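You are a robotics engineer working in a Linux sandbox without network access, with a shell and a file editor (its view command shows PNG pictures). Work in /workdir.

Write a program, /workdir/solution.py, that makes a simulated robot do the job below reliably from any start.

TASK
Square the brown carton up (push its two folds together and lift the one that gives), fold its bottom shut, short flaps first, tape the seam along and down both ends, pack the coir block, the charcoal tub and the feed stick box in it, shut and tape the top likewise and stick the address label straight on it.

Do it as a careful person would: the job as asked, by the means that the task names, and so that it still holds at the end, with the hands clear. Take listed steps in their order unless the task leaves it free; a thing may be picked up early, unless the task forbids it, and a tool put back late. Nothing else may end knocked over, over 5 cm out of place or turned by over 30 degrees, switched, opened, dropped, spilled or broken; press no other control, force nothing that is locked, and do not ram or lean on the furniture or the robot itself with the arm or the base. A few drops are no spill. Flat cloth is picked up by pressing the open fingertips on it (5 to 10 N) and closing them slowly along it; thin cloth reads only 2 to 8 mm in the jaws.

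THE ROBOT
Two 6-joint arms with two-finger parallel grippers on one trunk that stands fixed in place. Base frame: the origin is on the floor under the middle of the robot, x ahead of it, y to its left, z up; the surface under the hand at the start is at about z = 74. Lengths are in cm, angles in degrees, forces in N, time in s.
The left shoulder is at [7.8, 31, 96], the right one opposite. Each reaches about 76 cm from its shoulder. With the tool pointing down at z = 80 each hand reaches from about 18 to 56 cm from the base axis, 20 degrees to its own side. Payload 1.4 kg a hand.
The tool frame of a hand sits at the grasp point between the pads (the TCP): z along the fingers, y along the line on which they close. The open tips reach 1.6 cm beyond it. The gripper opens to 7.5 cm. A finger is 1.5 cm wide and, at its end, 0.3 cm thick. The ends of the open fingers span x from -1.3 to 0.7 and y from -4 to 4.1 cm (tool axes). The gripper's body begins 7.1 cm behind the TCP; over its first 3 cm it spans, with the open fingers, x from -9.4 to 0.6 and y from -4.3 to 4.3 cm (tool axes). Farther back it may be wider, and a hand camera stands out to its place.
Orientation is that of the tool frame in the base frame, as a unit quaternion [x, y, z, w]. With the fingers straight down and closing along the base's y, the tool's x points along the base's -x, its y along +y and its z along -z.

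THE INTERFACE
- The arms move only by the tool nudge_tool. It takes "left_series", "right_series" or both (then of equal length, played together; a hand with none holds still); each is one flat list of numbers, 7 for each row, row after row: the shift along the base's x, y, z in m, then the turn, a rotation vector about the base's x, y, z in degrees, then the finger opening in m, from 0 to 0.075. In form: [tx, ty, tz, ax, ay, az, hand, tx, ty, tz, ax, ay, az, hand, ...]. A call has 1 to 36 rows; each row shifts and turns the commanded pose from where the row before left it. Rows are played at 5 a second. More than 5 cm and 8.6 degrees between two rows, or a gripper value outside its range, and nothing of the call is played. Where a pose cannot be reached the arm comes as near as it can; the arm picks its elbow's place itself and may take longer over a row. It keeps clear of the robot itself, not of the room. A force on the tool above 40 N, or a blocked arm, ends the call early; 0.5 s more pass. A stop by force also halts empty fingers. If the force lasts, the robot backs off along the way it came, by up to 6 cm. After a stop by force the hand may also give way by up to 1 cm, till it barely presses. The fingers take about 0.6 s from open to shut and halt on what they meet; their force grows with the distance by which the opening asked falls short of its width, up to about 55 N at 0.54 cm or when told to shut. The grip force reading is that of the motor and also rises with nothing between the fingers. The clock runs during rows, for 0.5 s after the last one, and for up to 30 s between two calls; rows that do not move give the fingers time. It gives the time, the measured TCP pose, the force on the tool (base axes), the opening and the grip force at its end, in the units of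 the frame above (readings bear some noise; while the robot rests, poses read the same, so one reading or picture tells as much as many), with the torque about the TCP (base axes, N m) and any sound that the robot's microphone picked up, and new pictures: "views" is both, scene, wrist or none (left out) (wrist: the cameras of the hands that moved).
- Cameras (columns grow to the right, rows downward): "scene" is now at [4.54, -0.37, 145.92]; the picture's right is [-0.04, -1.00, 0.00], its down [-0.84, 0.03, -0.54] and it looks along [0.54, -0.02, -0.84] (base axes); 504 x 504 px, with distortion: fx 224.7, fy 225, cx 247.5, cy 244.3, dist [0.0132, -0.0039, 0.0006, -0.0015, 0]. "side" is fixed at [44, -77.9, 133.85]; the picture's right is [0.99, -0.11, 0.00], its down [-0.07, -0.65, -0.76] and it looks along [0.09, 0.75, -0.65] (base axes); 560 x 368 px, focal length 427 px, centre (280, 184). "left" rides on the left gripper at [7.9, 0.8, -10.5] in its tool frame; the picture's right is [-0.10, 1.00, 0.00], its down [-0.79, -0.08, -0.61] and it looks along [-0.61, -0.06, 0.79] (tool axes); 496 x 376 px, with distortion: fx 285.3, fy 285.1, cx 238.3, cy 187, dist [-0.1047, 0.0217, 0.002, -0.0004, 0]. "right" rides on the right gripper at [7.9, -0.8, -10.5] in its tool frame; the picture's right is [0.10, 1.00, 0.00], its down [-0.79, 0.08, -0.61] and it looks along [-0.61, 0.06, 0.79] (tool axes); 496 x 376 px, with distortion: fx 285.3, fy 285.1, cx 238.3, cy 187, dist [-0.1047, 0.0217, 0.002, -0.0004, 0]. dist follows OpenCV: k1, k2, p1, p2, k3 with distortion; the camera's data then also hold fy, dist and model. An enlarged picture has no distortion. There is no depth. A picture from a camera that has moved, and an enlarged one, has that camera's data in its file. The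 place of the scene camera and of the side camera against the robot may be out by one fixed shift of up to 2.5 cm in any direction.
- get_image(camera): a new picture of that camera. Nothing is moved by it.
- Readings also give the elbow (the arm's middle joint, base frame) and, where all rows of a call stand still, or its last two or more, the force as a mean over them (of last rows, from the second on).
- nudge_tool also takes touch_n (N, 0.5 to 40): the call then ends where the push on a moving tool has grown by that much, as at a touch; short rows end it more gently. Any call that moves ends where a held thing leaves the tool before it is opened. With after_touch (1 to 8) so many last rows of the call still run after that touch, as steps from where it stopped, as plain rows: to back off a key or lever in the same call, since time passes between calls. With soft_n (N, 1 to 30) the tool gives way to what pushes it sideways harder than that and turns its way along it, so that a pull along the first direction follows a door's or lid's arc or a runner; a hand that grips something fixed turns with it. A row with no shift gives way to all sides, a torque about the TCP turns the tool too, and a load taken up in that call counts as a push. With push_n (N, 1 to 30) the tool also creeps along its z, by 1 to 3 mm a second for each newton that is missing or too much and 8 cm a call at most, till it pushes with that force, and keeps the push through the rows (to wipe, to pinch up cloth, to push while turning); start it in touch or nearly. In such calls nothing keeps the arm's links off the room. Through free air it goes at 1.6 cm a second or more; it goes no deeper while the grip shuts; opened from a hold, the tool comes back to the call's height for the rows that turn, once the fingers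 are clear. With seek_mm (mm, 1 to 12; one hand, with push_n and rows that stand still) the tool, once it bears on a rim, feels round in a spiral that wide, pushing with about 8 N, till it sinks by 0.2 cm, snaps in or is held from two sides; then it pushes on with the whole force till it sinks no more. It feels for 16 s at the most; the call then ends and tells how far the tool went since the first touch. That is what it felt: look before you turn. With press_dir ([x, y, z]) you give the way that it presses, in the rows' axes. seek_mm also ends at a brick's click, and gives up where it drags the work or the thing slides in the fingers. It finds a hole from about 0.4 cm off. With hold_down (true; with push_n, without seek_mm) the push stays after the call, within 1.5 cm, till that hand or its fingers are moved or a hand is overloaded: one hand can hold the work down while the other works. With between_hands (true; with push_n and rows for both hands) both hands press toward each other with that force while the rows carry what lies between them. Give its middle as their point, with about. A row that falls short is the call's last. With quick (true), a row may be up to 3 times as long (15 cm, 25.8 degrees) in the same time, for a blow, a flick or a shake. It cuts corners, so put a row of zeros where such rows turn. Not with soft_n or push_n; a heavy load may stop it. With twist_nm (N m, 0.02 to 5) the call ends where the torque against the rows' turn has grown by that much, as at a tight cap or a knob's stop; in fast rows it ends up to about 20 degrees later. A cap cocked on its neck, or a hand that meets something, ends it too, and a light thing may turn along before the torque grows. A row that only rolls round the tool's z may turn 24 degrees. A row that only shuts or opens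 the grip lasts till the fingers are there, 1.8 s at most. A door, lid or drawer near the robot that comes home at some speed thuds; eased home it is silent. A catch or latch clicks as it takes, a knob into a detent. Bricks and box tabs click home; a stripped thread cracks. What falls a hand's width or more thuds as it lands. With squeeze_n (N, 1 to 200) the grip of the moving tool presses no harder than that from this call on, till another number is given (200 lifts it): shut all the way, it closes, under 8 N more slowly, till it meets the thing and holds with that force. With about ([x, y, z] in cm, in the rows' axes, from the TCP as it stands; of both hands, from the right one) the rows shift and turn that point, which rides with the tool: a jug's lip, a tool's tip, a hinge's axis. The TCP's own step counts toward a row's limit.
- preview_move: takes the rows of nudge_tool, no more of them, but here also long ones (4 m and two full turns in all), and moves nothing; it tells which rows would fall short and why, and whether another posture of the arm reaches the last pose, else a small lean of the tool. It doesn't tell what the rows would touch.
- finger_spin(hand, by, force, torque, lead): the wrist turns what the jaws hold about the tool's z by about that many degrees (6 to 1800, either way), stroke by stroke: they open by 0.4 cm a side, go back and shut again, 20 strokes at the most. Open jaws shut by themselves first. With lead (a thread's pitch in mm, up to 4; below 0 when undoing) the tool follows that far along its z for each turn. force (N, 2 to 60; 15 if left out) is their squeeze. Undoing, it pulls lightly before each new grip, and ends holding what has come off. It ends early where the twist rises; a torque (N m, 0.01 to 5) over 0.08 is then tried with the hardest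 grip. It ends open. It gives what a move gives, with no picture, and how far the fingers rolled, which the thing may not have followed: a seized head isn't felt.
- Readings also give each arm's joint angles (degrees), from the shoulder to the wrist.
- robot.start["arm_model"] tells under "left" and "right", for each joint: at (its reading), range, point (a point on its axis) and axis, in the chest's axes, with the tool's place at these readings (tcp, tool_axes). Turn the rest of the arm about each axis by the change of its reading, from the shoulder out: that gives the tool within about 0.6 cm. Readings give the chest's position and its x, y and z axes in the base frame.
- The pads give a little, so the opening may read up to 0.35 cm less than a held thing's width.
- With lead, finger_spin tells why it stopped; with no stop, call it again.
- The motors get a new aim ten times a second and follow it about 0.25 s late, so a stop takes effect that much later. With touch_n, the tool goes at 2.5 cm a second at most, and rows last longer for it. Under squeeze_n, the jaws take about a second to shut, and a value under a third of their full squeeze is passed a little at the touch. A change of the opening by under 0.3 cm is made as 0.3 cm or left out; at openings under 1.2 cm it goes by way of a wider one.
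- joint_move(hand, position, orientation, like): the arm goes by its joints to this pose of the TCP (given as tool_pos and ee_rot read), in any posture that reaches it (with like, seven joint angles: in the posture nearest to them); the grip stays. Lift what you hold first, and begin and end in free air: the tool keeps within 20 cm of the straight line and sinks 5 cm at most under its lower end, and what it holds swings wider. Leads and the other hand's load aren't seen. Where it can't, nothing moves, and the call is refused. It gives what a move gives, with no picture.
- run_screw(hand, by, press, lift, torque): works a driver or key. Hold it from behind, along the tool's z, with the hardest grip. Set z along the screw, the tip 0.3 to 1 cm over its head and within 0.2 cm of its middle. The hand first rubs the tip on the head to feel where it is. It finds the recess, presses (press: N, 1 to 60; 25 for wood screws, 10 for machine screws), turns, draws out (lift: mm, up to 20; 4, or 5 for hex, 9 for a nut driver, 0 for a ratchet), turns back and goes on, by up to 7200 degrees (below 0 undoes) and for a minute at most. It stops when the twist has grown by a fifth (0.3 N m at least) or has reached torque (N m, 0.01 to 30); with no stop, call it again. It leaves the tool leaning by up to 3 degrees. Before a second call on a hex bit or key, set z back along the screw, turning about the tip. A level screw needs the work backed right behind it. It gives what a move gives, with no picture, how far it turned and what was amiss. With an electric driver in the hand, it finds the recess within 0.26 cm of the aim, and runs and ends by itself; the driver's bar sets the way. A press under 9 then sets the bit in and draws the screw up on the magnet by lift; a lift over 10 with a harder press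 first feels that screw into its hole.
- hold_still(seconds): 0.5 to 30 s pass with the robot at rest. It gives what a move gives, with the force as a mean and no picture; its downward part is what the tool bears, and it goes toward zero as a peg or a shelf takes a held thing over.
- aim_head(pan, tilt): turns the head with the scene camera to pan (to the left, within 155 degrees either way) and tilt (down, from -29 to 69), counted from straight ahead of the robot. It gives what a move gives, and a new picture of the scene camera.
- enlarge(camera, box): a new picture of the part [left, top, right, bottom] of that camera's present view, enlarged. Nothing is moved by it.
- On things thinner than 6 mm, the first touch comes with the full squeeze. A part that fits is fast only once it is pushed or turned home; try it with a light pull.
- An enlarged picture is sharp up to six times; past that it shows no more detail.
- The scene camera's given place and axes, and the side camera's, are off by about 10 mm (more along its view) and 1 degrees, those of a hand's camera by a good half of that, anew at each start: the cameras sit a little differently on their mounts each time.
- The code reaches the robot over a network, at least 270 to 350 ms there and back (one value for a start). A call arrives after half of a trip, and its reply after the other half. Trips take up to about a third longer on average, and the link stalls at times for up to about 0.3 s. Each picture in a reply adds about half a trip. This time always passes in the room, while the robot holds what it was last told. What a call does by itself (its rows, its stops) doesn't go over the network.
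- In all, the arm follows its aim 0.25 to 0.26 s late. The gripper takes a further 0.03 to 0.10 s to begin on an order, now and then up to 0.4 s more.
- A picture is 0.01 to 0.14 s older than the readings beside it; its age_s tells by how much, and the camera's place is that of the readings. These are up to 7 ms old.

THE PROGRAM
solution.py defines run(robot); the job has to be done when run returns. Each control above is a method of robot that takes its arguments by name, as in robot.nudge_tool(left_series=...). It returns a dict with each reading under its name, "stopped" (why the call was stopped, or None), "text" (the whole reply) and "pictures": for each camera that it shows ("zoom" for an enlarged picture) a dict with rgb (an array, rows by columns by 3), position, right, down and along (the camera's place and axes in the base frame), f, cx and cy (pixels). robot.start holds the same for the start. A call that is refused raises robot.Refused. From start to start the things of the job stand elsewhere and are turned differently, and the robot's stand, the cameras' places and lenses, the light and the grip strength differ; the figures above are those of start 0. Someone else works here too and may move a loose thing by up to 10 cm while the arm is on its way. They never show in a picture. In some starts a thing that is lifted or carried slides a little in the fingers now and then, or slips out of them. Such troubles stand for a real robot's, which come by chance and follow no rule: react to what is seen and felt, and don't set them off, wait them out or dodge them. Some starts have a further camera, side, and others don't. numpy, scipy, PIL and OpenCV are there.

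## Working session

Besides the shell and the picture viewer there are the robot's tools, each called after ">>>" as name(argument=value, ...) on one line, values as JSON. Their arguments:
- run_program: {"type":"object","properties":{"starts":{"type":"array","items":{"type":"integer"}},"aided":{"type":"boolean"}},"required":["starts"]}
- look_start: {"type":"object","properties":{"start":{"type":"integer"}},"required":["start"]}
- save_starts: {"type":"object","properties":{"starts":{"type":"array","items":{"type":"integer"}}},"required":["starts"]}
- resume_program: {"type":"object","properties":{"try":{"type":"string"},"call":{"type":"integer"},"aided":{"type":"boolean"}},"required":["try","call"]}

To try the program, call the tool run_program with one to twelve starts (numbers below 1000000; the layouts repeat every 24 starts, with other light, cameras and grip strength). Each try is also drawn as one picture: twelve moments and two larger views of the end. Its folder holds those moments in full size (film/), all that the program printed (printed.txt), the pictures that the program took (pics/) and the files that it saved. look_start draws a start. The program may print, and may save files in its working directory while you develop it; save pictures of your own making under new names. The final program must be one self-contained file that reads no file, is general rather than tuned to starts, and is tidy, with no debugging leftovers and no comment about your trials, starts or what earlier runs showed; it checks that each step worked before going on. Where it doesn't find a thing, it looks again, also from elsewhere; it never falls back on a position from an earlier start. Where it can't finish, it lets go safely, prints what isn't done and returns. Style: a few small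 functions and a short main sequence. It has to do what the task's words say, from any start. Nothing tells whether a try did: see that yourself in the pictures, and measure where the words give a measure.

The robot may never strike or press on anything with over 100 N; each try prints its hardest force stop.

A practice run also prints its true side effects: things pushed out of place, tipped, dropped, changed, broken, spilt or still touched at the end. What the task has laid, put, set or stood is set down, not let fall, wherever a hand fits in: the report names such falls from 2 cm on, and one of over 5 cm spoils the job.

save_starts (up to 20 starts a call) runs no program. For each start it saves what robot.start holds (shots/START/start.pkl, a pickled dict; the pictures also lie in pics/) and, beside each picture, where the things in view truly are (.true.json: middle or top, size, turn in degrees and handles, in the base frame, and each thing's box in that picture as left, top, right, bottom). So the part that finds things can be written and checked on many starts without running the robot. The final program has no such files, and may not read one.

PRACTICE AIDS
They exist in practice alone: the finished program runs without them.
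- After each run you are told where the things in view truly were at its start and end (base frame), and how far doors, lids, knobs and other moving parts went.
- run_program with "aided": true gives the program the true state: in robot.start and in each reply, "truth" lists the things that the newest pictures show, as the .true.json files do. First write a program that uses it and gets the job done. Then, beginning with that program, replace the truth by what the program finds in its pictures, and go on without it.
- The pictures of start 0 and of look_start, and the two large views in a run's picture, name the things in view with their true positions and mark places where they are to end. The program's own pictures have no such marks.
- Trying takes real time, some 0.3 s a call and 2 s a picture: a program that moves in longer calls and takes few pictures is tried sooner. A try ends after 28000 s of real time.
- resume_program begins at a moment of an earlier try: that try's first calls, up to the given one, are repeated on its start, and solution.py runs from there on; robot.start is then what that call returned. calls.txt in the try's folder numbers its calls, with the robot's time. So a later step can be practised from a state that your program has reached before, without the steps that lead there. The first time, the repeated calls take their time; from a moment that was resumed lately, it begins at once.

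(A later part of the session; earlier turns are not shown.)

```bash
cd /workdir; cat src/a_geo.py src/b_view.py
```

```text
import copy
from collections import namedtuple
from itertools import chain, product, repeat

import cv2
import numpy as np
from scipy.ndimage import map_coordinates
from scipy.optimize import least_squares
from scipy.spatial.transform import Rotation

X, Y, Z = np.eye(3)
SIDE = {"left": 1.0, "right": -1.0}
TABLE = 74.0
OPEN, SHUT = 7.5, 0.0


class Failed(Exception):
    """A step did not work and could not be put right."""


# ---------------------------------------------------------------- geometry

def vec(*values):
    return np.array(values, float)


def norm(v):
    return float(np.linalg.norm(v))


def unit(v):
    return np.asarray(v, float) / norm(v)


def from_rotvec(degrees):
    return cv2.Rodrigues(np.radians(np.asarray(degrees, float)))[0]


def rotvec(matrix):
    return Rotation.from_matrix(matrix).as_rotvec(degrees=True)


def rot(axis, degrees):
    return from_rotvec(unit(axis) * degrees)


def sin(degrees):
    return np.sin(np.radians(degrees))


def cos(degrees):
    return np.cos(np.radians(degrees))


def heading(degrees):
    return vec(cos(degrees), sin(degrees), 0)


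def bearing(v):
    return float(np.degrees(np.arctan2(v[1], v[0])))


def wrap(degrees, period=360.0):
    return (degrees + period / 2) % period - period / 2


def cross(a, b):
    return vec(a[1] * b[2] - a[2] * b[1], a[2] * b[0] - a[0] * b[2], a[0] * b[1] - a[1] * b[0])


def tool_axes(along, camera_side):
    """Tool frame with its fingers along one direction and its camera towards another."""
    z = unit(along)
    x = unit(camera_side - z * np.dot(camera_side, z))
    return np.column_stack([x, cross(z, x), z])


class Pose:
    """A place and axes. pose @ other chains two poses, pose @ points carries points into the room."""

    def __init__(self, pos=(0, 0, 0), axes=np.eye(3)):
        self.pos, self.axes = np.array(pos, float), np.array(axes, float)

    def __matmul__(self, other):
        if isinstance(other, Pose):
            return Pose(self @ other.pos, self.axes @ other.axes)
        return self.pos + np.asarray(other, float) @ self.axes.T

    def __add__(self, shift):
        return Pose(self.pos + shift, self.axes)

    def __sub__(self, shift):
        return Pose(self.pos - shift, self.axes)

    def inverse(self):
        return Pose(-self.pos @ self.axes, self.axes.T)

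    def turned(self, matrix, about):
        return Pose(about + matrix @ (self.pos - about), matrix @ self.axes)

    def towards(self, other, part):
        turn = from_rotvec(rotvec(other.axes @ self.axes.T) * part)
        return Pose(self.pos + (other.pos - self.pos) * part, turn @ self.axes)

    def gap(self, other):
        return norm(other.pos - self.pos), norm(rotvec(other.axes @ self.axes.T))


def placed(point, axes, at):
    """The pose with these axes that puts its own point `at` on `point`."""
    return Pose(point - axes @ at, axes)


def level(x, y, yaw, z=TABLE):
    return Pose((x, y, z), rot(Z, yaw))


# ---------------------------------------------------------------- arm kinematics

JOINT_LOW = vec(-148, -88, 2, -88, -88, -118)
JOINT_HIGH = vec(148, 118, 175, 88, 88, 118)
STIFFNESS = vec(160, 260, 170, 16, 16, 10.5)  # N m per radian
WRIST_TO_TCP = vec(4.4, 0, 16.63)
UPPER, FORE, FORE_BEND, WRIST = 26.4, 25.22, 13.76, 7.4
TIP = vec(0.2, 0, 1.6)
DOWN = tool_axes(-Z, -X)


def arm_base(hand):
    return vec(6, 30 * SIDE[hand], 96)


def arm_links(hand, q):
    """Shoulder, elbow, wrist joint, wrist centre and the tool pose for joint angles."""
    out, side = heading(q[0]), heading(q[0] + 90)
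    upper, fore, last = (out * sin(a) + Z * cos(a) for a in (q[1], q[1] + q[2] - FORE_BEND, sum(q[1:4])))
    shoulder = arm_base(hand) + 2 * out
    elbow = shoulder + UPPER * upper
    joint = elbow + FORE * fore
    centre = joint + WRIST * last
    axes = np.column_stack([cross(side, last), side, last]) @ rot(X, q[4]) @ rot(Z, q[5])
    return shoulder, elbow, joint, centre, Pose(centre + axes @ WRIST_TO_TCP, axes)


def tool_pose(hand, q):
    return arm_links(hand, q)[4]


def joints_for(hand, pose):
    """Elbow-up joint angles for a tool pose, and how many degrees they keep from their limits."""
    centre = pose @ -WRIST_TO_TCP - arm_base(hand)
    out, side = heading(bearing(centre)), heading(bearing(centre) + 90)
    z = pose.axes[:, 2]
    swing = -np.degrees(np.arcsin(np.clip(z @ side, -1, 1)))
    pitch = wrap(np.degrees(np.arctan2(z @ out, z[2])) - 135) + 135
    last = out * sin(pitch) + Z * cos(pitch)
    unrolled = np.column_stack([cross(side, last), side, last]) @ rot(X, swing)
    roll = bearing(pose.axes[:, 0] @ unrolled)
    joint = centre - WRIST * last - 2 * out
    reach = norm(joint)
    bend = np.arccos(np.clip((reach ** 2 - UPPER ** 2 - FORE ** 2) / (2 * UPPER * FORE), -1, 1))
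    lift = np.degrees(np.arctan2(joint @ out, joint[2])
                      - np.arctan2(FORE * np.sin(bend), UPPER + FORE * np.cos(bend)))
    elbow = np.degrees(bend) + FORE_BEND
    q = vec(bearing(centre), lift, elbow, pitch - lift - elbow, swing, roll)
    return q, min((q - JOINT_LOW).min(), (JOINT_HIGH - q).min(), 4 * (UPPER + FORE - 0.5 - reach))


class Arm:
    """Converts between the poses that an arm's motors read and where its hand truly is."""

    def __init__(self, hand):
        self.hand = hand
        self.mount = np.zeros(3)
        self.set_errors(np.zeros(15))

    def set_errors(self, errors):
        self.errors, self.offsets = errors, errors[:6]
        self.base = Pose(errors[6:9]) @ Pose().turned(from_rotvec(errors[9:12]), arm_base(self.hand))
        self.camera_turn = from_rotvec(errors[12:15])

    def pose_at(self, q):
        return self.base @ tool_pose(self.hand, q + self.offsets)

    def joints(self, pose):
        q, margin = joints_for(self.hand, self.base.inverse() @ pose)
        q = q - self.offsets
        return q, min(margin, (q - JOINT_LOW).min(), (JOINT_HIGH - q).min())

    def true(self, reading):
        return self.pose_at(joints_for(self.hand, reading)[0])

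    def reading(self, pose):
        return tool_pose(self.hand, self.joints(pose)[0])

    def pressing(self, pose, force, at=TIP):
        """The pose to aim at so that the soft joints hold the tool at `pose`, its point `at` pushing with force."""
        q = self.joints(pose)[0]
        levers = np.array([self.pose_at(q + step) @ at - self.pose_at(q) @ at for step in 0.01 * np.eye(6)])
        return self.pose_at(q + np.degrees(np.degrees(levers @ force) / STIFFNESS))

    def camera(self, q, nominal):
        return self.pose_at(q) @ Pose(nominal.pos + self.mount, self.camera_turn @ nominal.axes)


# ---------------------------------------------------------------- pictures

class View:
    """A picture together with the camera that took it."""

    def __init__(self, picture):
        self.rgb = np.asarray(picture["rgb"])
        axes = np.column_stack([picture["right"], picture["down"], picture["along"]])
        self.camera = Pose(picture["position"], Rotation.from_matrix(axes).as_matrix())
        self.focal = vec(picture["f"], picture.get("fy", picture["f"]))
        self.centre = vec(picture["cx"], picture["cy"])
        self.dist = np.array(picture.get("dist", [0] * 5), float)
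        self.size = vec(*self.rgb.shape[1::-1])

    def pixels(self, points):
        p = self.camera.inverse() @ points
        depth = np.maximum(p[..., 2], 0.5)
        x, y = np.clip(p[..., 0] / depth, -1.6, 1.6), np.clip(p[..., 1] / depth, -1.6, 1.6)
        k1, k2, p1, p2, _ = self.dist
        r2 = x * x + y * y
        gain = 1 + k1 * r2 + k2 * r2 * r2
        return self.centre + self.focal * np.stack([x * gain + 2 * p1 * x * y + p2 * (r2 + 2 * x * x),
                                                    y * gain + p1 * (r2 + 2 * y * y) + 2 * p2 * x * y], -1)

    def rays(self, pixels):
        flat = (np.asarray(pixels, float).reshape(-1, 1, 2) - self.centre) / self.focal
        flat = cv2.undistortPoints(flat, np.eye(3), self.dist)[:, 0]
        rays = np.column_stack([flat, np.ones(len(flat))]) @ self.camera.axes.T
        return rays.reshape(np.shape(pixels)[:-1] + (3,))

    def on_plane(self, pixels, point, normal=Z):
        rays, eye = self.rays(pixels), self.camera.pos
        return eye + rays * (np.dot(point - eye, normal) / (rays @ normal))[..., None]

    def shows(self, pixels, border=2):
        return ((pixels > border) & (pixels < self.size - 1 - border)).all(-1)

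    def warmth(self):
        """How much redder than blue each pixel is; card stands out from the table by this."""
        rgb = self.rgb.astype(np.float32)
        return cv2.GaussianBlur((rgb[..., 0] - rgb[..., 2]) / (rgb.sum(2) + 10), (0, 0), 0.7)


def sample(image, pixels, order=1):
    return map_coordinates(image, [pixels[..., 1], pixels[..., 0]], order=order, mode="nearest")


class Edges:
    """Points along the straight edges of a thing, each with the way out of the thing."""

    def __init__(self, segments, spacing=0.5):
        rows = [(a + (b - a) * part, unit(b - a), out)
                for a, b, out in (np.array(s, float) for s in segments)
                for part in np.linspace(0, 1, max(2, int(norm(b - a) / spacing)))]
        self.points, self.along, self.out = (np.array(column) for column in zip(*rows))

    def in_view(self, view, pose):
        """The points' pixels and the outward normals of the edges there."""
        at = view.pixels(pose @ self.points)
        normal = (view.pixels(pose @ (self.points + 0.1 * self.along)) - at)[:, ::-1] * (1, -1)
        normal /= np.linalg.norm(normal, axis=1, keepdims=True) + 1e-9
        outward = ((view.pixels(pose @ (self.points + 0.1 * self.out)) - at) * normal).sum(1)
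        return at, normal * np.sign(outward)[:, None]


class Match:
    """Where a picture shows the card's edges, looked for within `reach` pixels of where they should be."""

    def __init__(self, view, edges, pose, reach, shift=(0, 0)):
        at, normal = edges.in_view(view, pose)
        at = at + shift
        steps = np.arange(-reach - 1.5, reach + 1.6, 0.5)
        lines = at[:, None] + normal[:, None] * steps[:, None]
        warmth = sample(view.warmth(), lines)
        dark = cv2.dilate((view.rgb.max(2) < 0.45 * np.percentile(view.rgb, 80)).astype(np.uint8), np.ones((5, 5)))
        hidden = (sample(dark, lines, 0) > 0) | ~view.shows(lines)
        drop = (warmth[:, :-4] - warmth[:, 4:]) * ~(hidden[:, :-4] | hidden[:, 4:])
        drop *= warmth[:, 4:] < 0.6 * warmth[:, :-4] + 0.02
        best = drop[:, 1:-1].argmax(1) + 1
        before, peak, after = (drop[np.arange(len(at)), best + k] for k in (-1, 0, 1))
        offset = steps[best + 2] + 0.25 * (before - after) / np.minimum(before - 2 * peak + after, -1e-6)
        found = (peak > 0.035) & (before > 0) & (after > 0)
        self.view, self.points = view, edges.points[found]
        self.pixels, self.normal = (at + normal * offset[:, None])[found], normal[found]

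    def misfit(self, pose):
        return ((self.view.pixels(pose @ self.points) - self.pixels) * self.normal).sum(1)


def best_shift(view, edges, pose, reach):
    """The shift in the picture that lays the most of these edges on edges of card."""
    at, normal = edges.in_view(view, pose)
    warmth = cv2.GaussianBlur(view.warmth(), (0, 0), 2.5)
    grid = np.arange(-reach, reach + 1, 3.0)
    shifts = np.stack(np.meshgrid(grid, grid), -1).reshape(-1, 1, 2)
    drop = sample(warmth, at + shifts - 7 * normal) - sample(warmth, at + shifts + 7 * normal)
    return shifts[(np.clip(drop, -0.15, 0.15) * view.shows(at + shifts)).sum(1).argmax(), 0]


def fingertips(pictures):
    """The pixels of the two open fingertips, from hand pictures with bright things behind them."""
    bright = np.percentile([p.max(2) for p in pictures], 75, axis=0).astype(np.float32)
    bright = cv2.resize(bright, None, fx=4, fy=4, interpolation=cv2.INTER_CUBIC)
    rows = len(bright)
    limit = (np.percentile(bright[rows * 2 // 3:], 20) + np.median(bright[rows // 4:rows // 2])) / 2
    mask = cv2.morphologyEx((bright < limit).astype(np.uint8), cv2.MORPH_OPEN, np.ones((5, 5)))
    mask[:rows * 3 // 10] = 0
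    labels = cv2.connectedComponents(mask)[1]
    v, u = np.nonzero(labels == np.bincount(labels[rows * 3 // 4:].ravel(), minlength=2)[1:].argmax() + 1)
    pixels = (np.column_stack([u, v]) + 0.5) / 4 - 0.5
    tips = []
    for side in (-1, 1):
        half = pixels[(pixels[:, 0] - bright.shape[1] / 8) * side > 25]
        height = half @ vec(-0.3 * side, -1)
        tips.append(half[height > height.max() - 1].mean(0) if len(half) else (0, 0))
    return np.array(tips)
```

```bash
cd /workdir; cat src/b_wshape.py src/c_rig.py src/d_cal.py
```

```text
# ---------------------------------------------------------------- finding things by colour and shape

# Red over green, green over blue and brightness, as logarithms, against the table's grey.
COLOURS = {"plain": [(0, 0, 0), (0, 0, -0.25)], "card": [(0.2, 0.28, -0.1), (0.22, 0.31, -0.7)],
           "rust": [(0.44, 0.44, -0.75), (0.39, 0.72, -0.3)], "yellow": [(0.15, 0.9, 0.05)],
           "green": [(-0.42, 0.26, -0.6)], "dark": [(-0.02, -0.05, -0.8)]}


def tints(rgb):
    red, green, blue = np.moveaxis(np.log(rgb.astype(np.float32) + 3), -1, 0)
    return np.stack([red - green, green - blue, green], -1)


def grey_tint(rgb):
    """The tint of the picture's bright, colourless parts."""
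    pixels = rgb[::4, ::4].reshape(-1, 3)
    pixels = pixels[(pixels.max(1) < 250) & (pixels.max(1) > 0.6 * np.percentile(pixels.max(1), 90))]
    tint = tints(pixels if len(pixels) else rgb[0])
    strength = abs(tint[:, :2]).sum(1)
    return np.median(tint[strength <= np.percentile(strength, 40)], 0)


def box_points(low, high):
    return np.array(list(product(*zip(low, high))), float)


def drum_points(x, y, radius, low, high):
    return np.array([vec(x, y, z) + radius * heading(a) for a in range(0, 360, 20) for z in (low, high)])


def outline(view, points):
    return cv2.convexHull(np.round(view.pixels(points)).astype(np.int32))


def covered(view, balls=(), boxes=()):
    """Marks the pixels that these balls and boxes take up."""
    mask = np.zeros(view.rgb.shape[:2], np.uint8)
    for ball in balls:
        depth = (view.camera.inverse() @ ball[:3])[2]
        if depth > ball[3] + 1.5:
            middle = tuple(int(value) for value in view.pixels(ball[:3]))
            cv2.circle(mask, middle, int(view.focal[0] * (1.15 * ball[3] + 0.4) / depth), 1, -1)
    for pose, half in boxes:
        cv2.fillConvexPoly(mask, outline(view, pose @ box_points(-half - 0.3, half + 0.3)), 1)
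    return mask > 0


class Sight:
    """For each colour, how much each pixel of a picture speaks for it (1) or against it (-1)."""

    def __init__(self, view, hidden):
        self.view, self.seen = view, ~hidden
        tint = tints(cv2.GaussianBlur(view.rgb, (0, 0), 0.8)) - view.grey
        tint[..., 2] = tint[..., 2].clip(-0.85, 0.1)
        apart = {name: np.min([np.linalg.norm((tint - shade) * (1, 0.7, 0.3), axis=2) for shade in shades], 0)
                 for name, shades in COLOURS.items()}
        self.evidence = {name: (np.min([apart[o] for o in apart if o != name], 0) - own).clip(-0.08, 0.08) / 0.08 * self.seen
                         for name, own in apart.items()}

    def paint(self, shape, pose):
        """The part of the picture that the shape takes up, and which of its parts lies at each pixel."""
        hulls = [outline(self.view, pose @ points) for points, _ in shape]
        corners = np.vstack(hulls)[:, 0]
        size = self.view.size.astype(int)
        low = np.clip(corners.min(0) - np.ptp(corners, axis=0) // 8, 0, size - 1)
        high = np.clip(corners.max(0) + np.ptp(corners, axis=0) // 8 + 1, low + 1, size)
        parts = np.zeros((high - low)[::-1], np.uint8)
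        for number in np.argsort([-norm(pose @ points.mean(0) - self.view.camera.pos) for points, _ in shape]):
            cv2.fillConvexPoly(parts, hulls[number] - low.astype(np.int32), int(number) + 1)
        return np.s_[low[1]:high[1], low[0]:high[0]], parts

    def score(self, shape, pose):
        window, parts = self.paint(shape, pose)
        return sum(self.evidence[colour][window][parts == number + 1].sum() for number, (_, colour) in enumerate(shape))

    def quality(self, shape, pose):
        """Near 1 if the shape is in plain view, filled with its colours, and its main colour ends at its outline."""
        window, parts = self.paint(shape, pose)
        shown = self.view.shows(self.view.pixels(pose @ np.vstack([points for points, _ in shape]))).mean()
        seen, area = self.seen[window], 1 + np.count_nonzero(parts) / max(shown, 0.1)
        rim = (cv2.dilate(parts, np.ones((1 + 2 * int(area ** 0.5 / 10),) * 2)) > 0) & (parts == 0) & seen
        spill = self.evidence[shape[0][1]][window][rim].clip(0).sum() / max(1, rim.sum())
        return 2 * self.score(shape, pose) / (np.count_nonzero(parts * seen) + area) - spill

    def refine(self, shape, place, step=1.0):
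        """Climbs from (x, y, yaw, z) to where the shape fits best."""
        place, size = np.array(place, float), np.ptp(np.vstack([points for points, _ in shape]), axis=0).max()
        best = self.score(shape, level(*place))
        while step > 0.03:
            trials = [place + step * vec(x, y, 150 * turn / size, 0) for x, y, turn in (*np.eye(3), *-np.eye(3))]
            scores = [self.score(shape, level(*trial)) for trial in trials]
            if max(scores) > best:
                place, best = trials[np.argmax(scores)], max(scores)
            else:
                step /= 2
        return level(*place)

    def find(self, shape, yaws, allowed, z=TABLE, least=0.35):
        """The shape's best fit among the patches of its main colour, or None."""
        main = np.vstack([points for points, colour in shape if colour == shape[0][1]])
        middle, size = (main.min(0) + main.max(0)) / 2, np.ptp(main, axis=0).max()
        pixels = np.argwhere(self.evidence[shape[0][1]][::3, ::3] > 0.3)[:, ::-1] * 3.0
        if not len(pixels):
            return None
        points = self.view.on_plane(pixels, Z * (z + middle[2]))[self.view.rays(pixels)[:, 2] < -0.15, :2]
        cells, counts = np.unique(np.round(points / (size / 4)), axis=0, return_counts=True)
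        cells = np.unique(np.vstack([cells[counts > 3] + step for step in product((-1, 0, 1), repeat=2)]), axis=0)
        spots = [vec(*cell * size / 4, z) for cell in cells]
        places = [vec(*(spot - rot(Z, yaw) @ middle)[:2], yaw, z) for spot in spots if allowed(spot) for yaw in yaws]
        places.sort(key=lambda place: -self.quality(shape, level(*place)))
        poses = []
        while places and len(poses) < 8:
            poses.append(self.refine(shape, places[0], size / 10))
            places = [place for place in places[1:] if norm(place[:2] - poses[-1].pos[:2]) > size / 2
                      or abs(wrap(place[2] - bearing(poses[-1].axes[:, 0]))) > 40 and len(poses) < 2]
        poses = [pose for pose in poses if allowed(pose @ middle) and self.quality(shape, pose) > least
                 and (len(yaws) == 1 or abs(wrap(bearing(pose.axes[:, 0]) - np.array(yaws))).min() < 30)]
        return max(poses, key=lambda pose: self.quality(shape, pose), default=None)
# ---------------------------------------------------------------- the robot

def hand_camera(hand):
    s = SIDE[hand]
    along, down = vec(-0.61, -0.06 * s, 0.79), vec(-0.79, -0.08 * s, -0.61)
    return Pose((7.9, 0.8 * s, -10.5), tool_axes(along, cross(down, along)))


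class Rig:
    """The robot, moved and read in true room coordinates."""

    def __init__(self, robot):
        self.robot, self.state = robot, robot.start
        self.arms = {hand: Arm(hand) for hand in SIDE}
        self.sent = {hand: self.read(hand) for hand in SIDE}
        self.grip = {hand: OPEN for hand in SIDE}
        self.head, self.whole = Pose(), None
        self.greys = {camera: [] for camera in ("scene", *SIDE)}

    def read(self, hand):
        return Pose(self.state[hand + "_tool_pos"], Rotation.from_quat(self.state[hand + "_ee_rot"]).as_matrix())

    def pose(self, hand):
        return self.arms[hand].true(self.read(hand))

    def aim(self, hand):
        return self.arms[hand].true(self.sent[hand])

    def force(self, hand):
        return np.array(self.state[hand + "_wrist_force"])

    def width(self, hand):
        return self.state[hand + "_gripper_width"]

    def _steps(self, ways, grip, speed):
        """Cuts the hands' ways into rows of equal number, each a pose and an opening."""
        steps = {hand: [] for hand in ways}
        last = {hand: self.aim(hand) for hand in ways}
        for leg in zip(*ways.values()):
            gaps = [last[hand].gap(pose) for hand, pose in zip(ways, leg)]
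            count = int(max(max(length / speed, angle / min(7.0, 4 * speed)) for length, angle in gaps) + 0.999) or 1
            for hand, pose in zip(ways, leg):
                opening = self.grip[hand] if grip is None else grip
                steps[hand] += [(last[hand].towards(pose, (k + 1) / count), opening) for k in range(count)]
                last[hand] = pose
        return steps

    def _rows(self, hand, steps):
        rows = []
        for pose, self.grip[hand] in steps:
            last, new = self.sent[hand], self.arms[hand].reading(pose)
            rows += [*(new.pos - last.pos) / 100, *rotvec(new.axes @ last.axes.T), self.grip[hand] / 100]
            self.sent[hand] = new
        return [float(value) for value in rows]

    def move(self, ways, speed=3.0, grip=None, rest=0, **options):
        """Moves hands along {hand: pose or poses}, speed cm a row; tells whether they went all the way."""
        ways = {hand: [way] if isinstance(way, Pose) else list(way) for hand, way in ways.items()}
        steps = self._steps(ways, grip, speed)
        steps = {hand: rows + rows[-1:] * rest for hand, rows in steps.items()}
        for first in range(0, len(next(iter(steps.values()))), 36):
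            series = {hand + "_series": self._rows(hand, rows[first:first + 36]) for hand, rows in steps.items()}
            self.state = self.robot.nudge_tool(**series, **options)
            if self.state["stopped"] or "out of reach" in self.state["text"]:
                self.sent.update({hand: self.read(hand) for hand in (SIDE if self.state["stopped"] else ways)})
                return False
        return True

    def set_grip(self, hand, width, **options):
        self.move({hand: self.aim(hand)}, grip=width, rest=1, **options)
        return self.width(hand)

    def touch(self, hand, direction, distance):
        """Feels ahead for a surface; gives the hand's pose on it."""
        if self.move({hand: self.aim(hand) + direction * distance}, speed=0.3, touch_n=7):
            raise Failed("the %s hand felt nothing where it should have" % hand)
        return self.pose(hand)

    def heard(self, sound):
        return any("heard" in line and sound in line for line in self.state["text"].splitlines())

    def _view(self, camera, reply, name):
        view = View(reply["pictures"][name])
        if camera in SIDE:
            reading = self.read(camera)
            view.q, view.nominal = joints_for(camera, reading)[0], reading.inverse() @ view.camera
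        else:
            view.nominal = view.camera
        greys = self.greys[camera] = (self.greys[camera] + [grey_tint(view.rgb)])[:8]
        view.source, view.grey = camera, vec(*np.percentile(greys, 25, axis=0)[:2], np.median(greys, 0)[2])
        return self.locate(view)

    def locate(self, view):
        """Gives a view its camera's true pose."""
        known = view.source in SIDE
        view.camera = self.arms[view.source].camera(view.q, view.nominal) if known else self.head @ view.nominal
        return view

    def look(self, camera):
        return self._view(camera, self.robot.get_image(camera=camera), camera)

    def face_table(self):
        self.whole = self._view("scene", self.robot.aim_head(pan=-15, tilt=58), "scene")

    def zoom(self, points):
        """An enlarged picture of the scene camera round these points."""
        whole = self.locate(self.whole)
        pixels = whole.pixels(points)
        low, high = pixels.min(0), pixels.max(0)
        half = whole.size * min(0.5, max(((high - low) / whole.size).max() / 2, 0.06))
        middle = np.clip((low + high) / 2, half, whole.size - half)
        box = [float(value) for value in (*(middle - half), *(middle + half))]
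        return self._view("scene", self.robot.enlarge(camera="scene", box=box), "zoom")
# ---------------------------------------------------------------- calibration on the flat carton

FLAT_MIDDLE = vec(0, -7.5, 1)
FLAT_EDGES = Edges([edge for s in (-1, 1) for edge in (
    ((12.7 * s, -24.5, 1.25), (12.7 * s, -5, 1.25), (s, 0, 0)),
    ((12.7 * s, -3, 0.3), (12.7 * s, 10, 0.3), (s, 0, 0)),
    ((6 * s, 10.7, 0.5), (11.5 * s, 10.7, 0.5), Y),
    ((6 * s, -25.7, 1.2), (11.5 * s, -25.7, 1.2), -Y),
    ((0.3 * s, 11.1, 0.6), (4 * s, 11.1, 0.6), Y),
    ((0.3 * s, -26.1, 1.1), (4 * s, -26.1, 1.1), -Y))])
ARM_SPREAD = vec(1, 1.5, 1.5, 5, 3, 4, 2, 2, 1.5, 1, 1, 1, 0.5, 0.5, 0.5)
HEAD_SPREAD = vec(1.5, 1.5, 1.5, 1, 1, 1)


def looking_pose(hand, eye, target, fingers_side):
    """The tool pose that puts the hand's camera at eye, with the target just above the fingers."""
    down = tool_axes(target - eye, fingers_side)
    axes = np.column_stack([-down[:, 1], down[:, 0], down[:, 2]]) @ rot(X, -11)
    return Pose(eye, axes) @ hand_camera(hand).inverse()


def looking_poses(space, hand, middle, count):
    """Poses for looking at a point on the table that differ as much as can be in the wrist's joints."""
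    arm, boxes, other, options = space.rig.arms[hand], space.boxes(), space.other(hand), []
    for back, aside, height, side in product((-24, -14, -4, 4), range(-22, 23, 11), (26, 33), range(0, 360, 30)):
        pose = looking_pose(hand, middle + vec(back, aside, height), middle, heading(side))
        q, margin = arm.joints(pose)
        if (margin > 8 and q[1] > -15 and q[2] < 135 and abs(q[4]) < 60 and (pose @ hand_camera(hand)).pos[0] > 21
                and space.room(hand, pose, boxes, OPEN, other) > 1.5 and boxes.gaps(space.balls(hand, pose)).min() > 7):
            options.append((q, pose))
    if not options:
        return []
    weight = vec(1, 0.5, 0.5, 1, 1, 0.5)
    chosen = [min(options, key=lambda o: o[1].axes[2, 2] + abs(o[0][5]) / 300)]
    while len(chosen) < min(count, len(options)):
        chosen.append(max(options, key=lambda o: min(norm((o[0] - c[0]) * weight) for c in chosen)))
    ordered = chosen[:1]
    while len(ordered) < len(chosen):
        left = [c for c in chosen if not any(c is o for o in ordered)]
        ordered.append(min(left, key=lambda c: norm(c[0] - ordered[-1][0])))
    return [pose for _, pose in ordered]


class Survey:
    """Fits the errors of both arms and of the head to pictures of the flat carton."""

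    def __init__(self, rig, carton):
        self.rig, self.matches = rig, []
        self.eye = rig.whole.nominal.pos
        self.start = vec(*carton.pos[:2], bearing(carton.axes[:, 0]))
        self.spread = np.concatenate([ARM_SPREAD, ARM_SPREAD, HEAD_SPREAD, (4, 4, 4)])
        self.values = np.zeros(len(self.spread))
        self.apply(self.values)

    def apply(self, values):
        for arm, errors in zip(self.rig.arms.values(), (values[:15], values[15:30])):
            arm.set_errors(errors)
        self.rig.head = Pose(values[30:33]) @ Pose().turned(from_rotvec(values[33:36]), self.eye)
        self.carton = level(*(self.start + values[36:]))

    def misfit(self, values):
        self.apply(values)
        parts = [values / self.spread]
        for hand, arm in self.rig.arms.items():
            for q in self.anchors(hand):
                parts.append((arm.pose_at(q).pos - tool_pose(hand, q).pos) / 0.7)
        for match in self.matches:
            self.rig.locate(match.view)
            pixels = match.misfit(self.carton) / match.scale
            parts.append(0.25 * np.sign(pixels) * np.sqrt(np.log1p(pixels ** 2)))
        return np.concatenate(parts)

    @staticmethod
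    def anchors(hand):
        """Postures with the hand straight down, where the readings place the fingertips well."""
        return [joints_for(hand, Pose((x, y * SIDE[hand], 80), DOWN))[0] for x, y in ((32, 32), (32, 8), (48, 20))]

    def solve(self):
        self.values = least_squares(self.misfit, self.values, x_scale=self.spread, max_nfev=12).x
        self.apply(self.values)

    def add(self, view, reach):
        """Takes a picture into the fit, if it shows enough of the carton's outline."""
        edges, own = FLAT_EDGES, np.zeros(6)
        pose = lambda x: Pose(x[:3]) @ self.carton.turned(from_rotvec(x[3:]), view.camera.pos)
        shift = best_shift(view, edges, self.carton, reach)
        for window in (18, 10, 5, 3):
            match = Match(view, edges, pose(own), window, shift)
            own = least_squares(lambda x: np.r_[match.misfit(pose(x)), x[:3] / 2, x[3:] / 4], own,
                                loss="cauchy", f_scale=window / 6).x
            shift = (0, 0)
        if (abs(match.misfit(pose(own))) < 1).sum() < 70:
            return False
        self.matches.append(match)
        for match.scale in (20.0, 1.5):
            self.solve()
        return True


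def find_mount(arm, views):
    """Where the hand's camera sits on its mount, from the fingertips in its pictures."""
    tips, view = fingertips([v.rgb for v in views]), copy.copy(views[0])

    def misfit(shift):
        view.camera = view.nominal + shift
        return (view.pixels([(0.6, -3.9, 1.6), (0.6, 3.9, 1.6)]) - tips).ravel()
    fit = least_squares(misfit, np.zeros(3))
    if abs(fit.fun).max() < 4 and norm(fit.x) < 3:
        arm.mount = fit.x




def fit_flat(view, pose):
    """The flat carton's pose by its edges in one picture, and how many points bear it out."""
    change, at = np.zeros(3), lambda change: pose @ level(*change, 0)
    shift = best_shift(view, FLAT_EDGES, pose, 27)
    for window in (18, 10, 5, 4):
        match = Match(view, FLAT_EDGES, at(change), window, shift)
        change = least_squares(lambda x: np.r_[match.misfit(at(x)), x], change, loss="cauchy", f_scale=window / 5).x
        shift = (0, 0)
    return at(change), (abs(match.misfit(at(change))) < 2).sum()
```

```bash
cd /workdir; cat src/e_plan.py src/f_carton.py src/g_a_things.py src/g_job.py src/g_look.py
```

```text
# ---------------------------------------------------------------- keeping clear of things

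FINGER = np.array([(x, y, z, r) for xs, y, z, r in (
    ((0.45, -0.15), 0.1, 1.38, 0.22), ((0.35, -0.9), 0.15, 0.5, 0.33), ((0.3, -0.9, -2.1), 0.25, -0.6, 0.4),
    ((0.15, -1.6, -3.3), 0.45, -2, 0.55), ((-0.1, -2.6, -5), 0.8, -3.5, 0.8),
    ((-0.4, -3, -5.5, -8.2), 1.2, -5.2, 1.15)) for x in xs])
PALM = np.array([(x, y, -7.25, 1.15) for x in (-0.2, -3.1, -6, -8.9) for y in (-2.9, 0, 2.9)]
                + [(-4.4, 0, -10.5, 3.1), (-4.4, 0, -13.5, 3.1), (1, 0, -11, 1.6), (4.5, 0, -11.5, 1.6),
                   (8.2, -1.3, -11.8, 2), (8.2, 1.3, -11.8, 2)])
LINK_RADII = vec(3.3, 3.3, 3.3, 4.1, 4.1, 4.3, 4, 4, 4, 4, 5, 4, 4, 4)
STAND = [(Pose((-3, 0, 70)), vec(17, 45, 19.3)), (Pose((0, 0, 120)), vec(5, 5, 32))]


def carried(pose, balls):
    return np.column_stack([pose @ balls[:, :3], balls[:, 3]])


def hand_balls(width):
    finger = FINGER + (0, width / 2, 0, 0)
    return np.vstack([finger, finger * (1, -1, 1, 1), PALM])


def link_balls(arm, q):
    shoulder, elbow, joint, centre, _ = arm_links(arm.hand, q + arm.offsets)
    motor = unit(cross(centre - joint, heading(q[0] + 90)))
    points = [centre + 6 * motor, centre + 3.5 * motor, (centre + joint) / 2 + 4.5 * motor, centre, (centre + joint) / 2,
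              *np.linspace(joint, elbow, 6), *np.linspace(elbow, shoulder, 6)[1:4]]
    return np.column_stack([arm.base @ points, LINK_RADII])


def ball_gap(these, those):
    apart = np.linalg.norm(these[:, None, :3] - those[None, :, :3], axis=2)
    return (apart - these[:, 3:] - those[:, 3]).min()


class Boxes:
    """Obstacles, each a pose and its half sizes."""

    def __init__(self, boxes):
        self.pos = np.array([pose.pos for pose, _ in boxes])[:, None]
        self.axes = np.array([pose.axes for pose, _ in boxes])
        self.half = np.array([half for _, half in boxes])[:, None]

    def gaps(self, balls):
        out = abs((balls[:, :3] - self.pos) @ self.axes) - self.half
        return (np.linalg.norm(np.maximum(out, 0), axis=2) + np.minimum(out.max(2), 0)).min(0) - balls[:, 3]


def tool_turns(max_tilt=90, step=15, about=-Z):
    """Tool axes that point within max_tilt of a direction, with the camera on every side."""
    frame = tool_axes(about, X if abs(about[0]) < 0.9 else Z)
    return [frame @ rot(heading(side), tilt) @ rot(Z, roll)
            for tilt in np.arange(0, max_tilt + 1, step)
            for side in np.linspace(0, 360, max(1, round(360 * sin(tilt) / step)), endpoint=False)
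            for roll in np.arange(0, 360, 1.5 * step)]


def stopovers(first, last):
    """Joint angles to try on the way from one posture to another: none, then the arm raised, then any nearby."""
    inside = lambda q: np.clip(q, JOINT_LOW + 10, JOINT_HIGH - 10)
    yield first
    for lift in (10, 20, 30, 42):
        for q in (first, last):
            yield inside(q + vec(0, -1, 0, 1, 0, 0) * min(lift, q[1] + 15))
    random = np.random.default_rng(0)
    for attempt in range(500):
        spread = vec(12, 12, 12, 18, 18, 18) * min(0.4 + attempt / 50, 2.5)
        yield inside(first + (last - first) * random.uniform(-0.1, 1.1) + spread * random.normal(size=6) - (0, 12, 0, -8, 0, 0))


class Space:
    """Knows what stands in the room, rates hand poses by the room they leave and finds ways between them."""

    def __init__(self, rig):
        self.rig, self.stand = rig, Boxes(STAND)
        self.things = {"table": [(Pose((90, 0, TABLE - 20)), vec(80, 120, 20))]}
        self.loads = {hand: np.zeros((0, 4)) for hand in SIDE}

    def boxes(self, without=(), more=()):
        return Boxes([box for name, boxes in self.things.items() if name not in without for box in boxes] + list(more))

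    def balls(self, hand, pose=None, width=None, q=None, load=True):
        pose = pose or self.rig.aim(hand)
        width = self.rig.width(hand) if width is None else width
        q = self.rig.arms[hand].joints(pose)[0] if q is None else q
        return np.vstack([carried(pose, np.vstack([hand_balls(width), self.loads[hand][:None if load else 0]])),
                          link_balls(self.rig.arms[hand], q)])

    def other(self, hand):
        return self.balls("left" if hand == "right" else "right")

    def room(self, hand, pose, boxes, width=None, other=None, touch=None):
        """The least of the pose's margins, in cm; touch = (point, radius) marks the part that is meant to touch."""
        q, margin = self.rig.arms[hand].joints(pose)
        if margin < 0:
            return margin / 5
        balls = self.balls(hand, pose, width, q)
        gaps = boxes.gaps(balls)
        if touch is not None:
            gaps += 3 * np.clip(1.5 - np.linalg.norm(balls[:, :3] - touch[0], axis=1) / touch[1], 0, 1)
        apart = 9 if other is None else ball_gap(balls, other) - 1.5
        return min(margin / 5, gaps.min(), self.stand.gaps(balls[:-2]).min() - 1.5, apart)

    @staticmethod
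    def best(options, rooms, what, cost=lambda option: 0, enough=2.0, least=0.2):
        """The option with the most room for its cost; rooms(option) yields its margins one by one."""
        chosen, top = None, -np.inf
        for option in sorted(options, key=cost):
            price, room = cost(option), enough
            if enough - price <= top:
                break
            for margin in rooms(option):
                room = min(room, margin)
                if room < least or room - price <= top:
                    break
            else:
                chosen, top = option, room - price
        if chosen is None:
            raise Failed("found no way to " + what)
        return chosen

    def way(self, hand, goal, width=None):
        """A free way by the joints from where the hand is to the goal."""
        arm, start, boxes, other = self.rig.arms[hand], self.rig.aim(hand), self.boxes(), self.other(hand)
        room = lambda pose: self.room(hand, pose, boxes, width, other)
        ends = [(pose, room(pose)) for pose in (start, goal)]

        def leg(a, b):
            poses = [arm.pose_at(q) for q in np.linspace(a, b, int(abs(b - a).max() / 4) + 2)[1:]]
            needed = lambda pose: min(1.8, *(at - 0.15 + 0.12 * norm(pose.pos - end.pos) for end, at in ends))
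            return poses if all(room(pose) >= needed(pose) for pose in poses[::-1]) else None

        first, last = arm.joints(start)[0], arm.joints(goal)[0]
        trees = [[(first, [])], [(last, [])]]
        for middle in stopovers(first, last):
            links = []
            for tree in trees:
                q, path = min(tree, key=lambda node: norm(node[0] - middle))
                links.append(leg(q, middle))
                if links[-1]:
                    tree.append((middle, path + links[-1]))
            if all(links):
                return trees[0][-1][1] + trees[1][-1][1][-2::-1] + [goal]
        raise Failed("found no free way for the %s hand" % hand)

    def travel(self, hand, goal, width=None, speed=4.5, rest=0):
        """Takes the hand to the goal; its opening changes on the way, where there is the most room."""
        before = self.rig.width(hand)
        way = self.way(hand, goal, before if width is None else max(before, width))
        legs = [(way, width, rest)]
        if width is not None and abs(width - before) > 0.5:
            boxes = self.boxes()
            rooms = [min(4, boxes.gaps(self.balls(hand, pose)).min()) for pose in [self.rig.aim(hand)] + way[:-1]]
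            split = int(np.argmax(rooms))
            legs = [(way[:split], None, 0), (way[split:], width, rest)]
        for poses, grip, rows in legs:
            if poses and not self.rig.move({hand: poses}, speed=speed, grip=grip, rest=rows):
                raise Failed("the %s arm was stopped on its way" % hand)

# ---------------------------------------------------------------- the carton

LENGTH, WIDTH, HEIGHT, CARD = 22.0, 15.0, 10.2, 0.3
LONG, SHORT = ("front", "back"), ("left", "right")
BOTTOM, TOP = -1, 1
CUBE = np.array([(x, y, z) for x in (-1, 1) for y in (-1, 1) for z in (-1, 1)])


class Carton:
    """Its own x runs from bottom to top, y from the right wall to the left one, z from the front wall to the back."""

    def __init__(self, pose, angle=2.0, flaps=None):
        self.pose, self.angle = pose, angle
        self.flaps = dict(flaps or {(wall, end): 0.0 for wall in LONG + SHORT for end in (BOTTOM, TOP)})

    def changed(self, pose=None, angle=None, flaps=()):
        return Carton(pose or self.pose, self.angle if angle is None else angle, {**self.flaps, **dict(flaps)})

    def wall(self, name):
        """The middle of a wall's inner face, with x to the top and z outwards."""
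        slant = WIDTH / 2 * vec(0, -cos(self.angle), sin(self.angle))
        across = vec(0, sin(self.angle), cos(self.angle))
        middle, out = {"front": (0 * Z, -Z), "back": (2 * slant, Z), "left": (slant + Y * LENGTH / 2, across),
                       "right": (slant - Y * LENGTH / 2, -across)}[name]
        return self.pose @ Pose(middle + Z * CARD, np.column_stack([X, cross(out, X), out]))

    def flap(self, name, end, angle=None):
        """The middle of a flap's crease, with x along the flap to its free edge and z outwards."""
        angle = self.flaps[name, end] if angle is None else angle
        crease = HEIGHT / 2 - (0.4 if name in SHORT else 0)
        return self.wall(name) @ Pose(X * end * crease, rot(Z, 90 - 90 * end) @ rot(Y, angle))

    def panels(self):
        panels = {}
        for name, span, depth in [(name, LENGTH, 7.6) for name in LONG] + [(name, WIDTH, 7.5) for name in SHORT]:
            height = HEIGHT / 2 - (0.4 if name in SHORT else 0)
            panels[name] = self.wall(name) @ Pose(Z * CARD / 2), vec(height, span / 2, CARD / 2)
            for end in (BOTTOM, TOP):
                panels[name, end] = (self.flap(name, end) @ Pose((depth / 2, 0, CARD / 2)),
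                                     vec(depth / 2, span / 2 - 0.35, CARD / 2))
        return panels

    def boxes(self, without=()):
        return [box for name, box in self.panels().items() if name not in without]

    def balls(self):
        grid = np.array(list(product(np.linspace(-1, 1, 3), np.linspace(-1, 1, 7), [0])))
        return np.vstack([carried(pose, np.column_stack([grid * half, grid[:, 2] + 0.3])) for pose, half in self.boxes()])

    def corners(self):
        return np.vstack([pose @ (CUBE * half) for pose, half in self.boxes()])

    def middle(self):
        return (self.wall("front").pos + self.wall("back").pos) / 2

    def moved(self, x, y, yaw, tip, lift=0.0):
        """The carton with its middle over (x, y), tipped away from the robot by `tip` degrees and resting on the table."""
        turned = self.changed(Pose(axes=rot(Z, yaw) @ rot(Y, tip)))
        shift = vec(x, y, TABLE + lift) - vec(*turned.middle()[:2], turned.corners()[:, 2].min())
        return turned.changed(turned.pose + shift)

    def stance(self):
        """Where its middle is, how it is turned and how far it is tipped."""
        yaw = bearing(self.pose.axes[:, 1]) - 90
        up = rot(Z, -yaw) @ self.pose.axes[:, 2]
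        return vec(*self.middle()[:2], yaw, wrap(np.degrees(np.arctan2(up[0], up[2])) - 135) + 135)


# ---------------------------------------------------------------- the other things

COIR, FEED, TUB, GUN, LABEL = "coir block", "feed stick box", "charcoal tub", "tape gun", "address label"
SIZES = {COIR: vec(10, 5.2, 3.6), FEED: vec(8.5, 4.8, 3), TUB: vec(5.2, 5.2, 5.6)}
ROLL, ROLLER = vec(3.75, 0.95, 2.9), vec(14.2, -5.1, 3)
LABEL_HALF = vec(5.7, 3.8, 0)

# How a thing looks, how it may be turned, the height of its frame, and the boxes that it takes up.
Kind = namedtuple("Kind", "shape yaws z boxes")


def good_kind(name, shape, yaws=range(0, 180, 30)):
    return Kind(shape, yaws, TABLE, [(Pose(Z * SIZES[name][2] / 2), SIZES[name] / 2)])


KINDS = {
    COIR: good_kind(COIR, [(box_points((low, -2.6, 0), (high, 2.6, 3.6)), colour)
                           for low, high, colour in ((-5, -2.7, "rust"), (2.7, 5, "rust"), (-2.7, 2.7, "plain"))]),
    FEED: good_kind(FEED, [(box_points((-4.25, -2.4, 0), (4.25, 2.4, 3)), "yellow")]),
    TUB: good_kind(TUB, [(drum_points(0, 0, 2.6, 0, 5.6), "dark")], [0]),
    GUN: Kind([(drum_points(*ROLL[:2], 5.4, 0.4, 5.4), "rust"), (drum_points(*ROLL[:2], 3.8, 5.4, 5.6), "green"),
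               (box_points((-15.3, -2.8, 1.4), (-2.2, -0.6, 4.6)), "green")], range(-30, 91, 30), TABLE,
              [(Pose(ROLL, rot(Z, angle)), vec(5, 2.1, 2.9)) for angle in (0, 45, 90, 135)]
              + [(Pose((-8.75, -1.7, 3)), vec(6.55, 1.1, 1.6)), (Pose((13.5, -4.3, 2.9)), vec(2, 2, 2.9))]),
    LABEL: Kind([(box_points((-3.3, -6, -7.5), (8.5, 6, 0)), "dark"), (box_points(-LABEL_HALF, LABEL_HALF), "plain")],
                range(-45, 46, 30), TABLE + 7.5, [(Pose((2.6, 0, -3.75)), vec(5.9, 6, 3.75))])}
FLAT = Kind([(box_points((-12.7, -26, 0), (12.7, 11, 0.8)), "card")], range(-60, 61, 20), TABLE, [])


# ---------------------------------------------------------------- the job's state

PARK = {"left": Pose((24, 42, 99), DOWN), "right": Pose((20, -57, 100), rot(Z, -45) @ DOWN)}


def other_hand(hand):
    return "left" if hand == "right" else "right"


def touching(point, axes, normal, width=SHUT):
    """The pose with these axes whose fingertips just touch the plane through a point."""
    pose = placed(point, axes, TIP)
    balls = carried(pose, hand_balls(width)[:2 * len(FINGER)])
    return pose - normal * ((balls[:, :3] - point) @ normal - balls[:, 3]).min()


def drawn_back(pose, distance):
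    return pose @ Pose(-Z * distance)


class Job:
    """The robot and what it knows of the things."""

    def __init__(self, robot):
        self.rig = Rig(robot)
        self.space = Space(self.rig)
        self.places, self.held, self.turned, self.edge = {}, {}, set(), 19.0

    def expect(self, carton):
        self.carton = carton
        self.space.things["carton"] = carton.boxes()

    def put(self, name, pose):
        self.places[name] = pose
        self.space.things[name] = [(pose @ box, half) for box, half in KINDS[name].boxes]

    def hold(self, hand, name, grip, balls):
        """Notes that a hand has taken a thing; grip is the tool's pose in the thing's frame."""
        self.space.things.pop(name, None)
        self.held[hand] = name, grip
        self.space.loads[hand] = carried(grip.inverse(), balls)

    def release(self, hand):
        self.held.pop(hand, None)
        self.space.loads[hand] = np.zeros((0, 4))

    def around(self, carton, without=(), more=()):
        """The obstacles, with the carton as given."""
        return self.space.boxes(["carton"], carton.boxes(without) + list(more))

    def park(self, *hands):
        for hand in hands or SIDE:
            if self.rig.aim(hand).gap(PARK[hand])[0] > 3:
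                self.space.travel(hand, PARK[hand])

    def press(self, hand, pose, force, at=TIP):
        return self.rig.arms[hand].pressing(pose, force, at)

    def hidden(self, view, point, carton=True):
        """Marks where the arms or the carton may stand between the camera and a point."""
        nearer = lambda at: norm(at - view.camera.pos) < norm(point - view.camera.pos) + 1
        balls = np.vstack([self.space.balls(hand, self.rig.pose(hand), load=False) for hand in SIDE])
        boxes = self.space.things.get("carton", []) if carton else []
        return covered(view, [ball for ball in balls if nearer(ball[:3])], [box for box in boxes if nearer(box[0].pos)])


# ---------------------------------------------------------------- looking round

def around_point(point, radius):
    return point + CUBE * (radius, radius, 3)


def views_of(job, middle, radius):
    """Pictures of a part of the table: from the head, again with the arms parked, then from the hands."""
    yield job.rig.zoom(around_point(middle, radius))
    job.park()
    yield job.rig.zoom(around_point(middle, radius + 10))
    for hand in SIDE:
        for pose in looking_poses(job.space, hand, middle, 2):
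            job.space.travel(hand, pose, rest=1)
            yield job.rig.look(hand)
        job.park(hand)


def spot(job, view, kind, middle, radius, least=0.35):
    """The pose of a thing that a picture shows on the table within the radius, or None."""
    allowed = lambda at: norm((at - middle)[:2]) < radius and job.edge - 2 < at[0] < job.edge + 46
    return Sight(view, job.hidden(view, middle, kind is not FLAT)).find(kind.shape, kind.yaws, allowed, kind.z, least)


def search(job, kind, middle, radius, what):
    for view in views_of(job, middle, radius):
        pose = spot(job, view, kind, middle, radius)
        if pose:
            return pose
    raise Failed("the %s is not to be seen" % what)


def locate(job, name, middle=None, radius=14):
    """Looks for a thing round where it was, and then more closely where it is found."""
    pose = search(job, KINDS[name], job.places[name].pos if middle is None else middle, radius, name)
    if radius > 20:
        pose = search(job, KINDS[name], pose.pos, 18 if name == GUN else 12, name)
    job.put(name, pose)


def confirm(job, hand, name):
    """Checks from the approaching hand that a thing still lies there, and gives the small shift that it sees."""
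    before = job.places[name]
    pose = spot(job, job.rig.look(hand), KINDS[name], before.pos, 14, 0.25)
    if pose is None:
        job.park(hand)
        locate(job, name, radius=25)
        raise Failed("the %s was not under the hand" % name)
    turn = wrap(bearing(pose.axes[:, 0]) - bearing(before.axes[:, 0]), 180) * (name != TUB)
    job.put(name, Pose(pose.pos, rot(Z, turn) @ before.axes))
    if norm(pose.pos - before.pos) > 2.5 or abs(turn) > 12:
        raise Failed("the %s has been moved" % name)
    return job.places[name] @ before.inverse()


def table_edge(sight, flat):
    """Where the table begins, as far as the robot's stand lets it be seen."""
    xs = np.arange(19.5, flat.pos[0], 0.25)
    pixels = sight.view.pixels([[(x, y, TABLE) for y in range(-55, 10)] for x in xs])
    table = (sample(sight.evidence["plain"], pixels) > 0).mean(1) > 0.2
    return xs[np.argmax(np.convolve(table, np.ones(8), "valid"))]


def poster_box(sight, edge):
    """The poster as a wall, from the step in brightness at its foot."""
    bright, line = tints(sight.view.rgb)[..., 2], np.outer(np.linspace(-19, 19, 40), Y)

    def step(pose):
        before, behind = (sight.view.pixels(pose @ (line + X * depth)) for depth in (-0.7, 0.9))
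        plain = np.minimum(*(sample(sight.evidence["plain"], pixels) for pixels in (before, behind))) > 0
        return ((sample(bright, behind) - sample(bright, before)).clip(-0.15, 0.15) * plain).mean()
    foot = max((level(*place) for place in product(np.arange(edge + 36, edge + 58, 0.7), (-25, -15, -5), range(-30, 31, 2))),
               key=step)
    return foot @ Pose(axes=rot(Y, 15)) @ Pose((10, 0, 12)), vec(10, 30, 18)


def look_round(job):
    """Finds the flat carton, the table's edge, the poster and all the things."""
    flat = search(job, FLAT, vec(42, -22, TABLE), 28, "carton")
    job.expect(Carton(flat))
    view = job.rig.zoom(around_point(vec(52, -18, TABLE), 42))
    sight = Sight(view, job.hidden(view, flat.pos, False))
    job.edge = table_edge(sight, flat)
    job.space.things["poster"] = [poster_box(sight, job.edge)]
    for name in KINDS:
        middle = vec(job.edge + 20, flat.pos[1] + (-35 if name == GUN else 24), TABLE)
        pose = spot(job, view, KINDS[name], middle, 30)
        job.put(name, pose) if pose else locate(job, name, middle, 30)


def calibrate(job):
    """Both hands and the head look at the flat carton, which tells how far their readings are off."""
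    rig, space = job.rig, job.space
    survey = Survey(rig, job.carton.pose)
    look_from_head = lambda: rig.zoom(survey.carton @ (FLAT_MIDDLE + CUBE * (16, 23, 1)))
    survey.add(look_from_head(), 45)
    for hand in ("right", "left"):
        views = []
        for pose in looking_poses(space, hand, survey.carton @ FLAT_MIDDLE, 7):
            space.travel(hand, pose, rest=2)
            views.append(rig.look(hand))
            find_mount(rig.arms[hand], views)
            survey.add(rig.locate(views[-1]), 66 if len(views) < 3 else 36)
        job.park(hand)
    flat, count = fit_flat(look_from_head(), survey.carton)
    if count < 70 or flat.gap(survey.carton)[0] > 0.3 or len(survey.matches) < 10:
        raise Failed("the carton did not lie still, or was hard to see")


def get_to_know(job):
    job.rig.move(PARK, speed=4)
    job.rig.face_table()
    look_round(job)
    calibrate(job)
    look_round(job)
    job.homes = dict(job.places)
```

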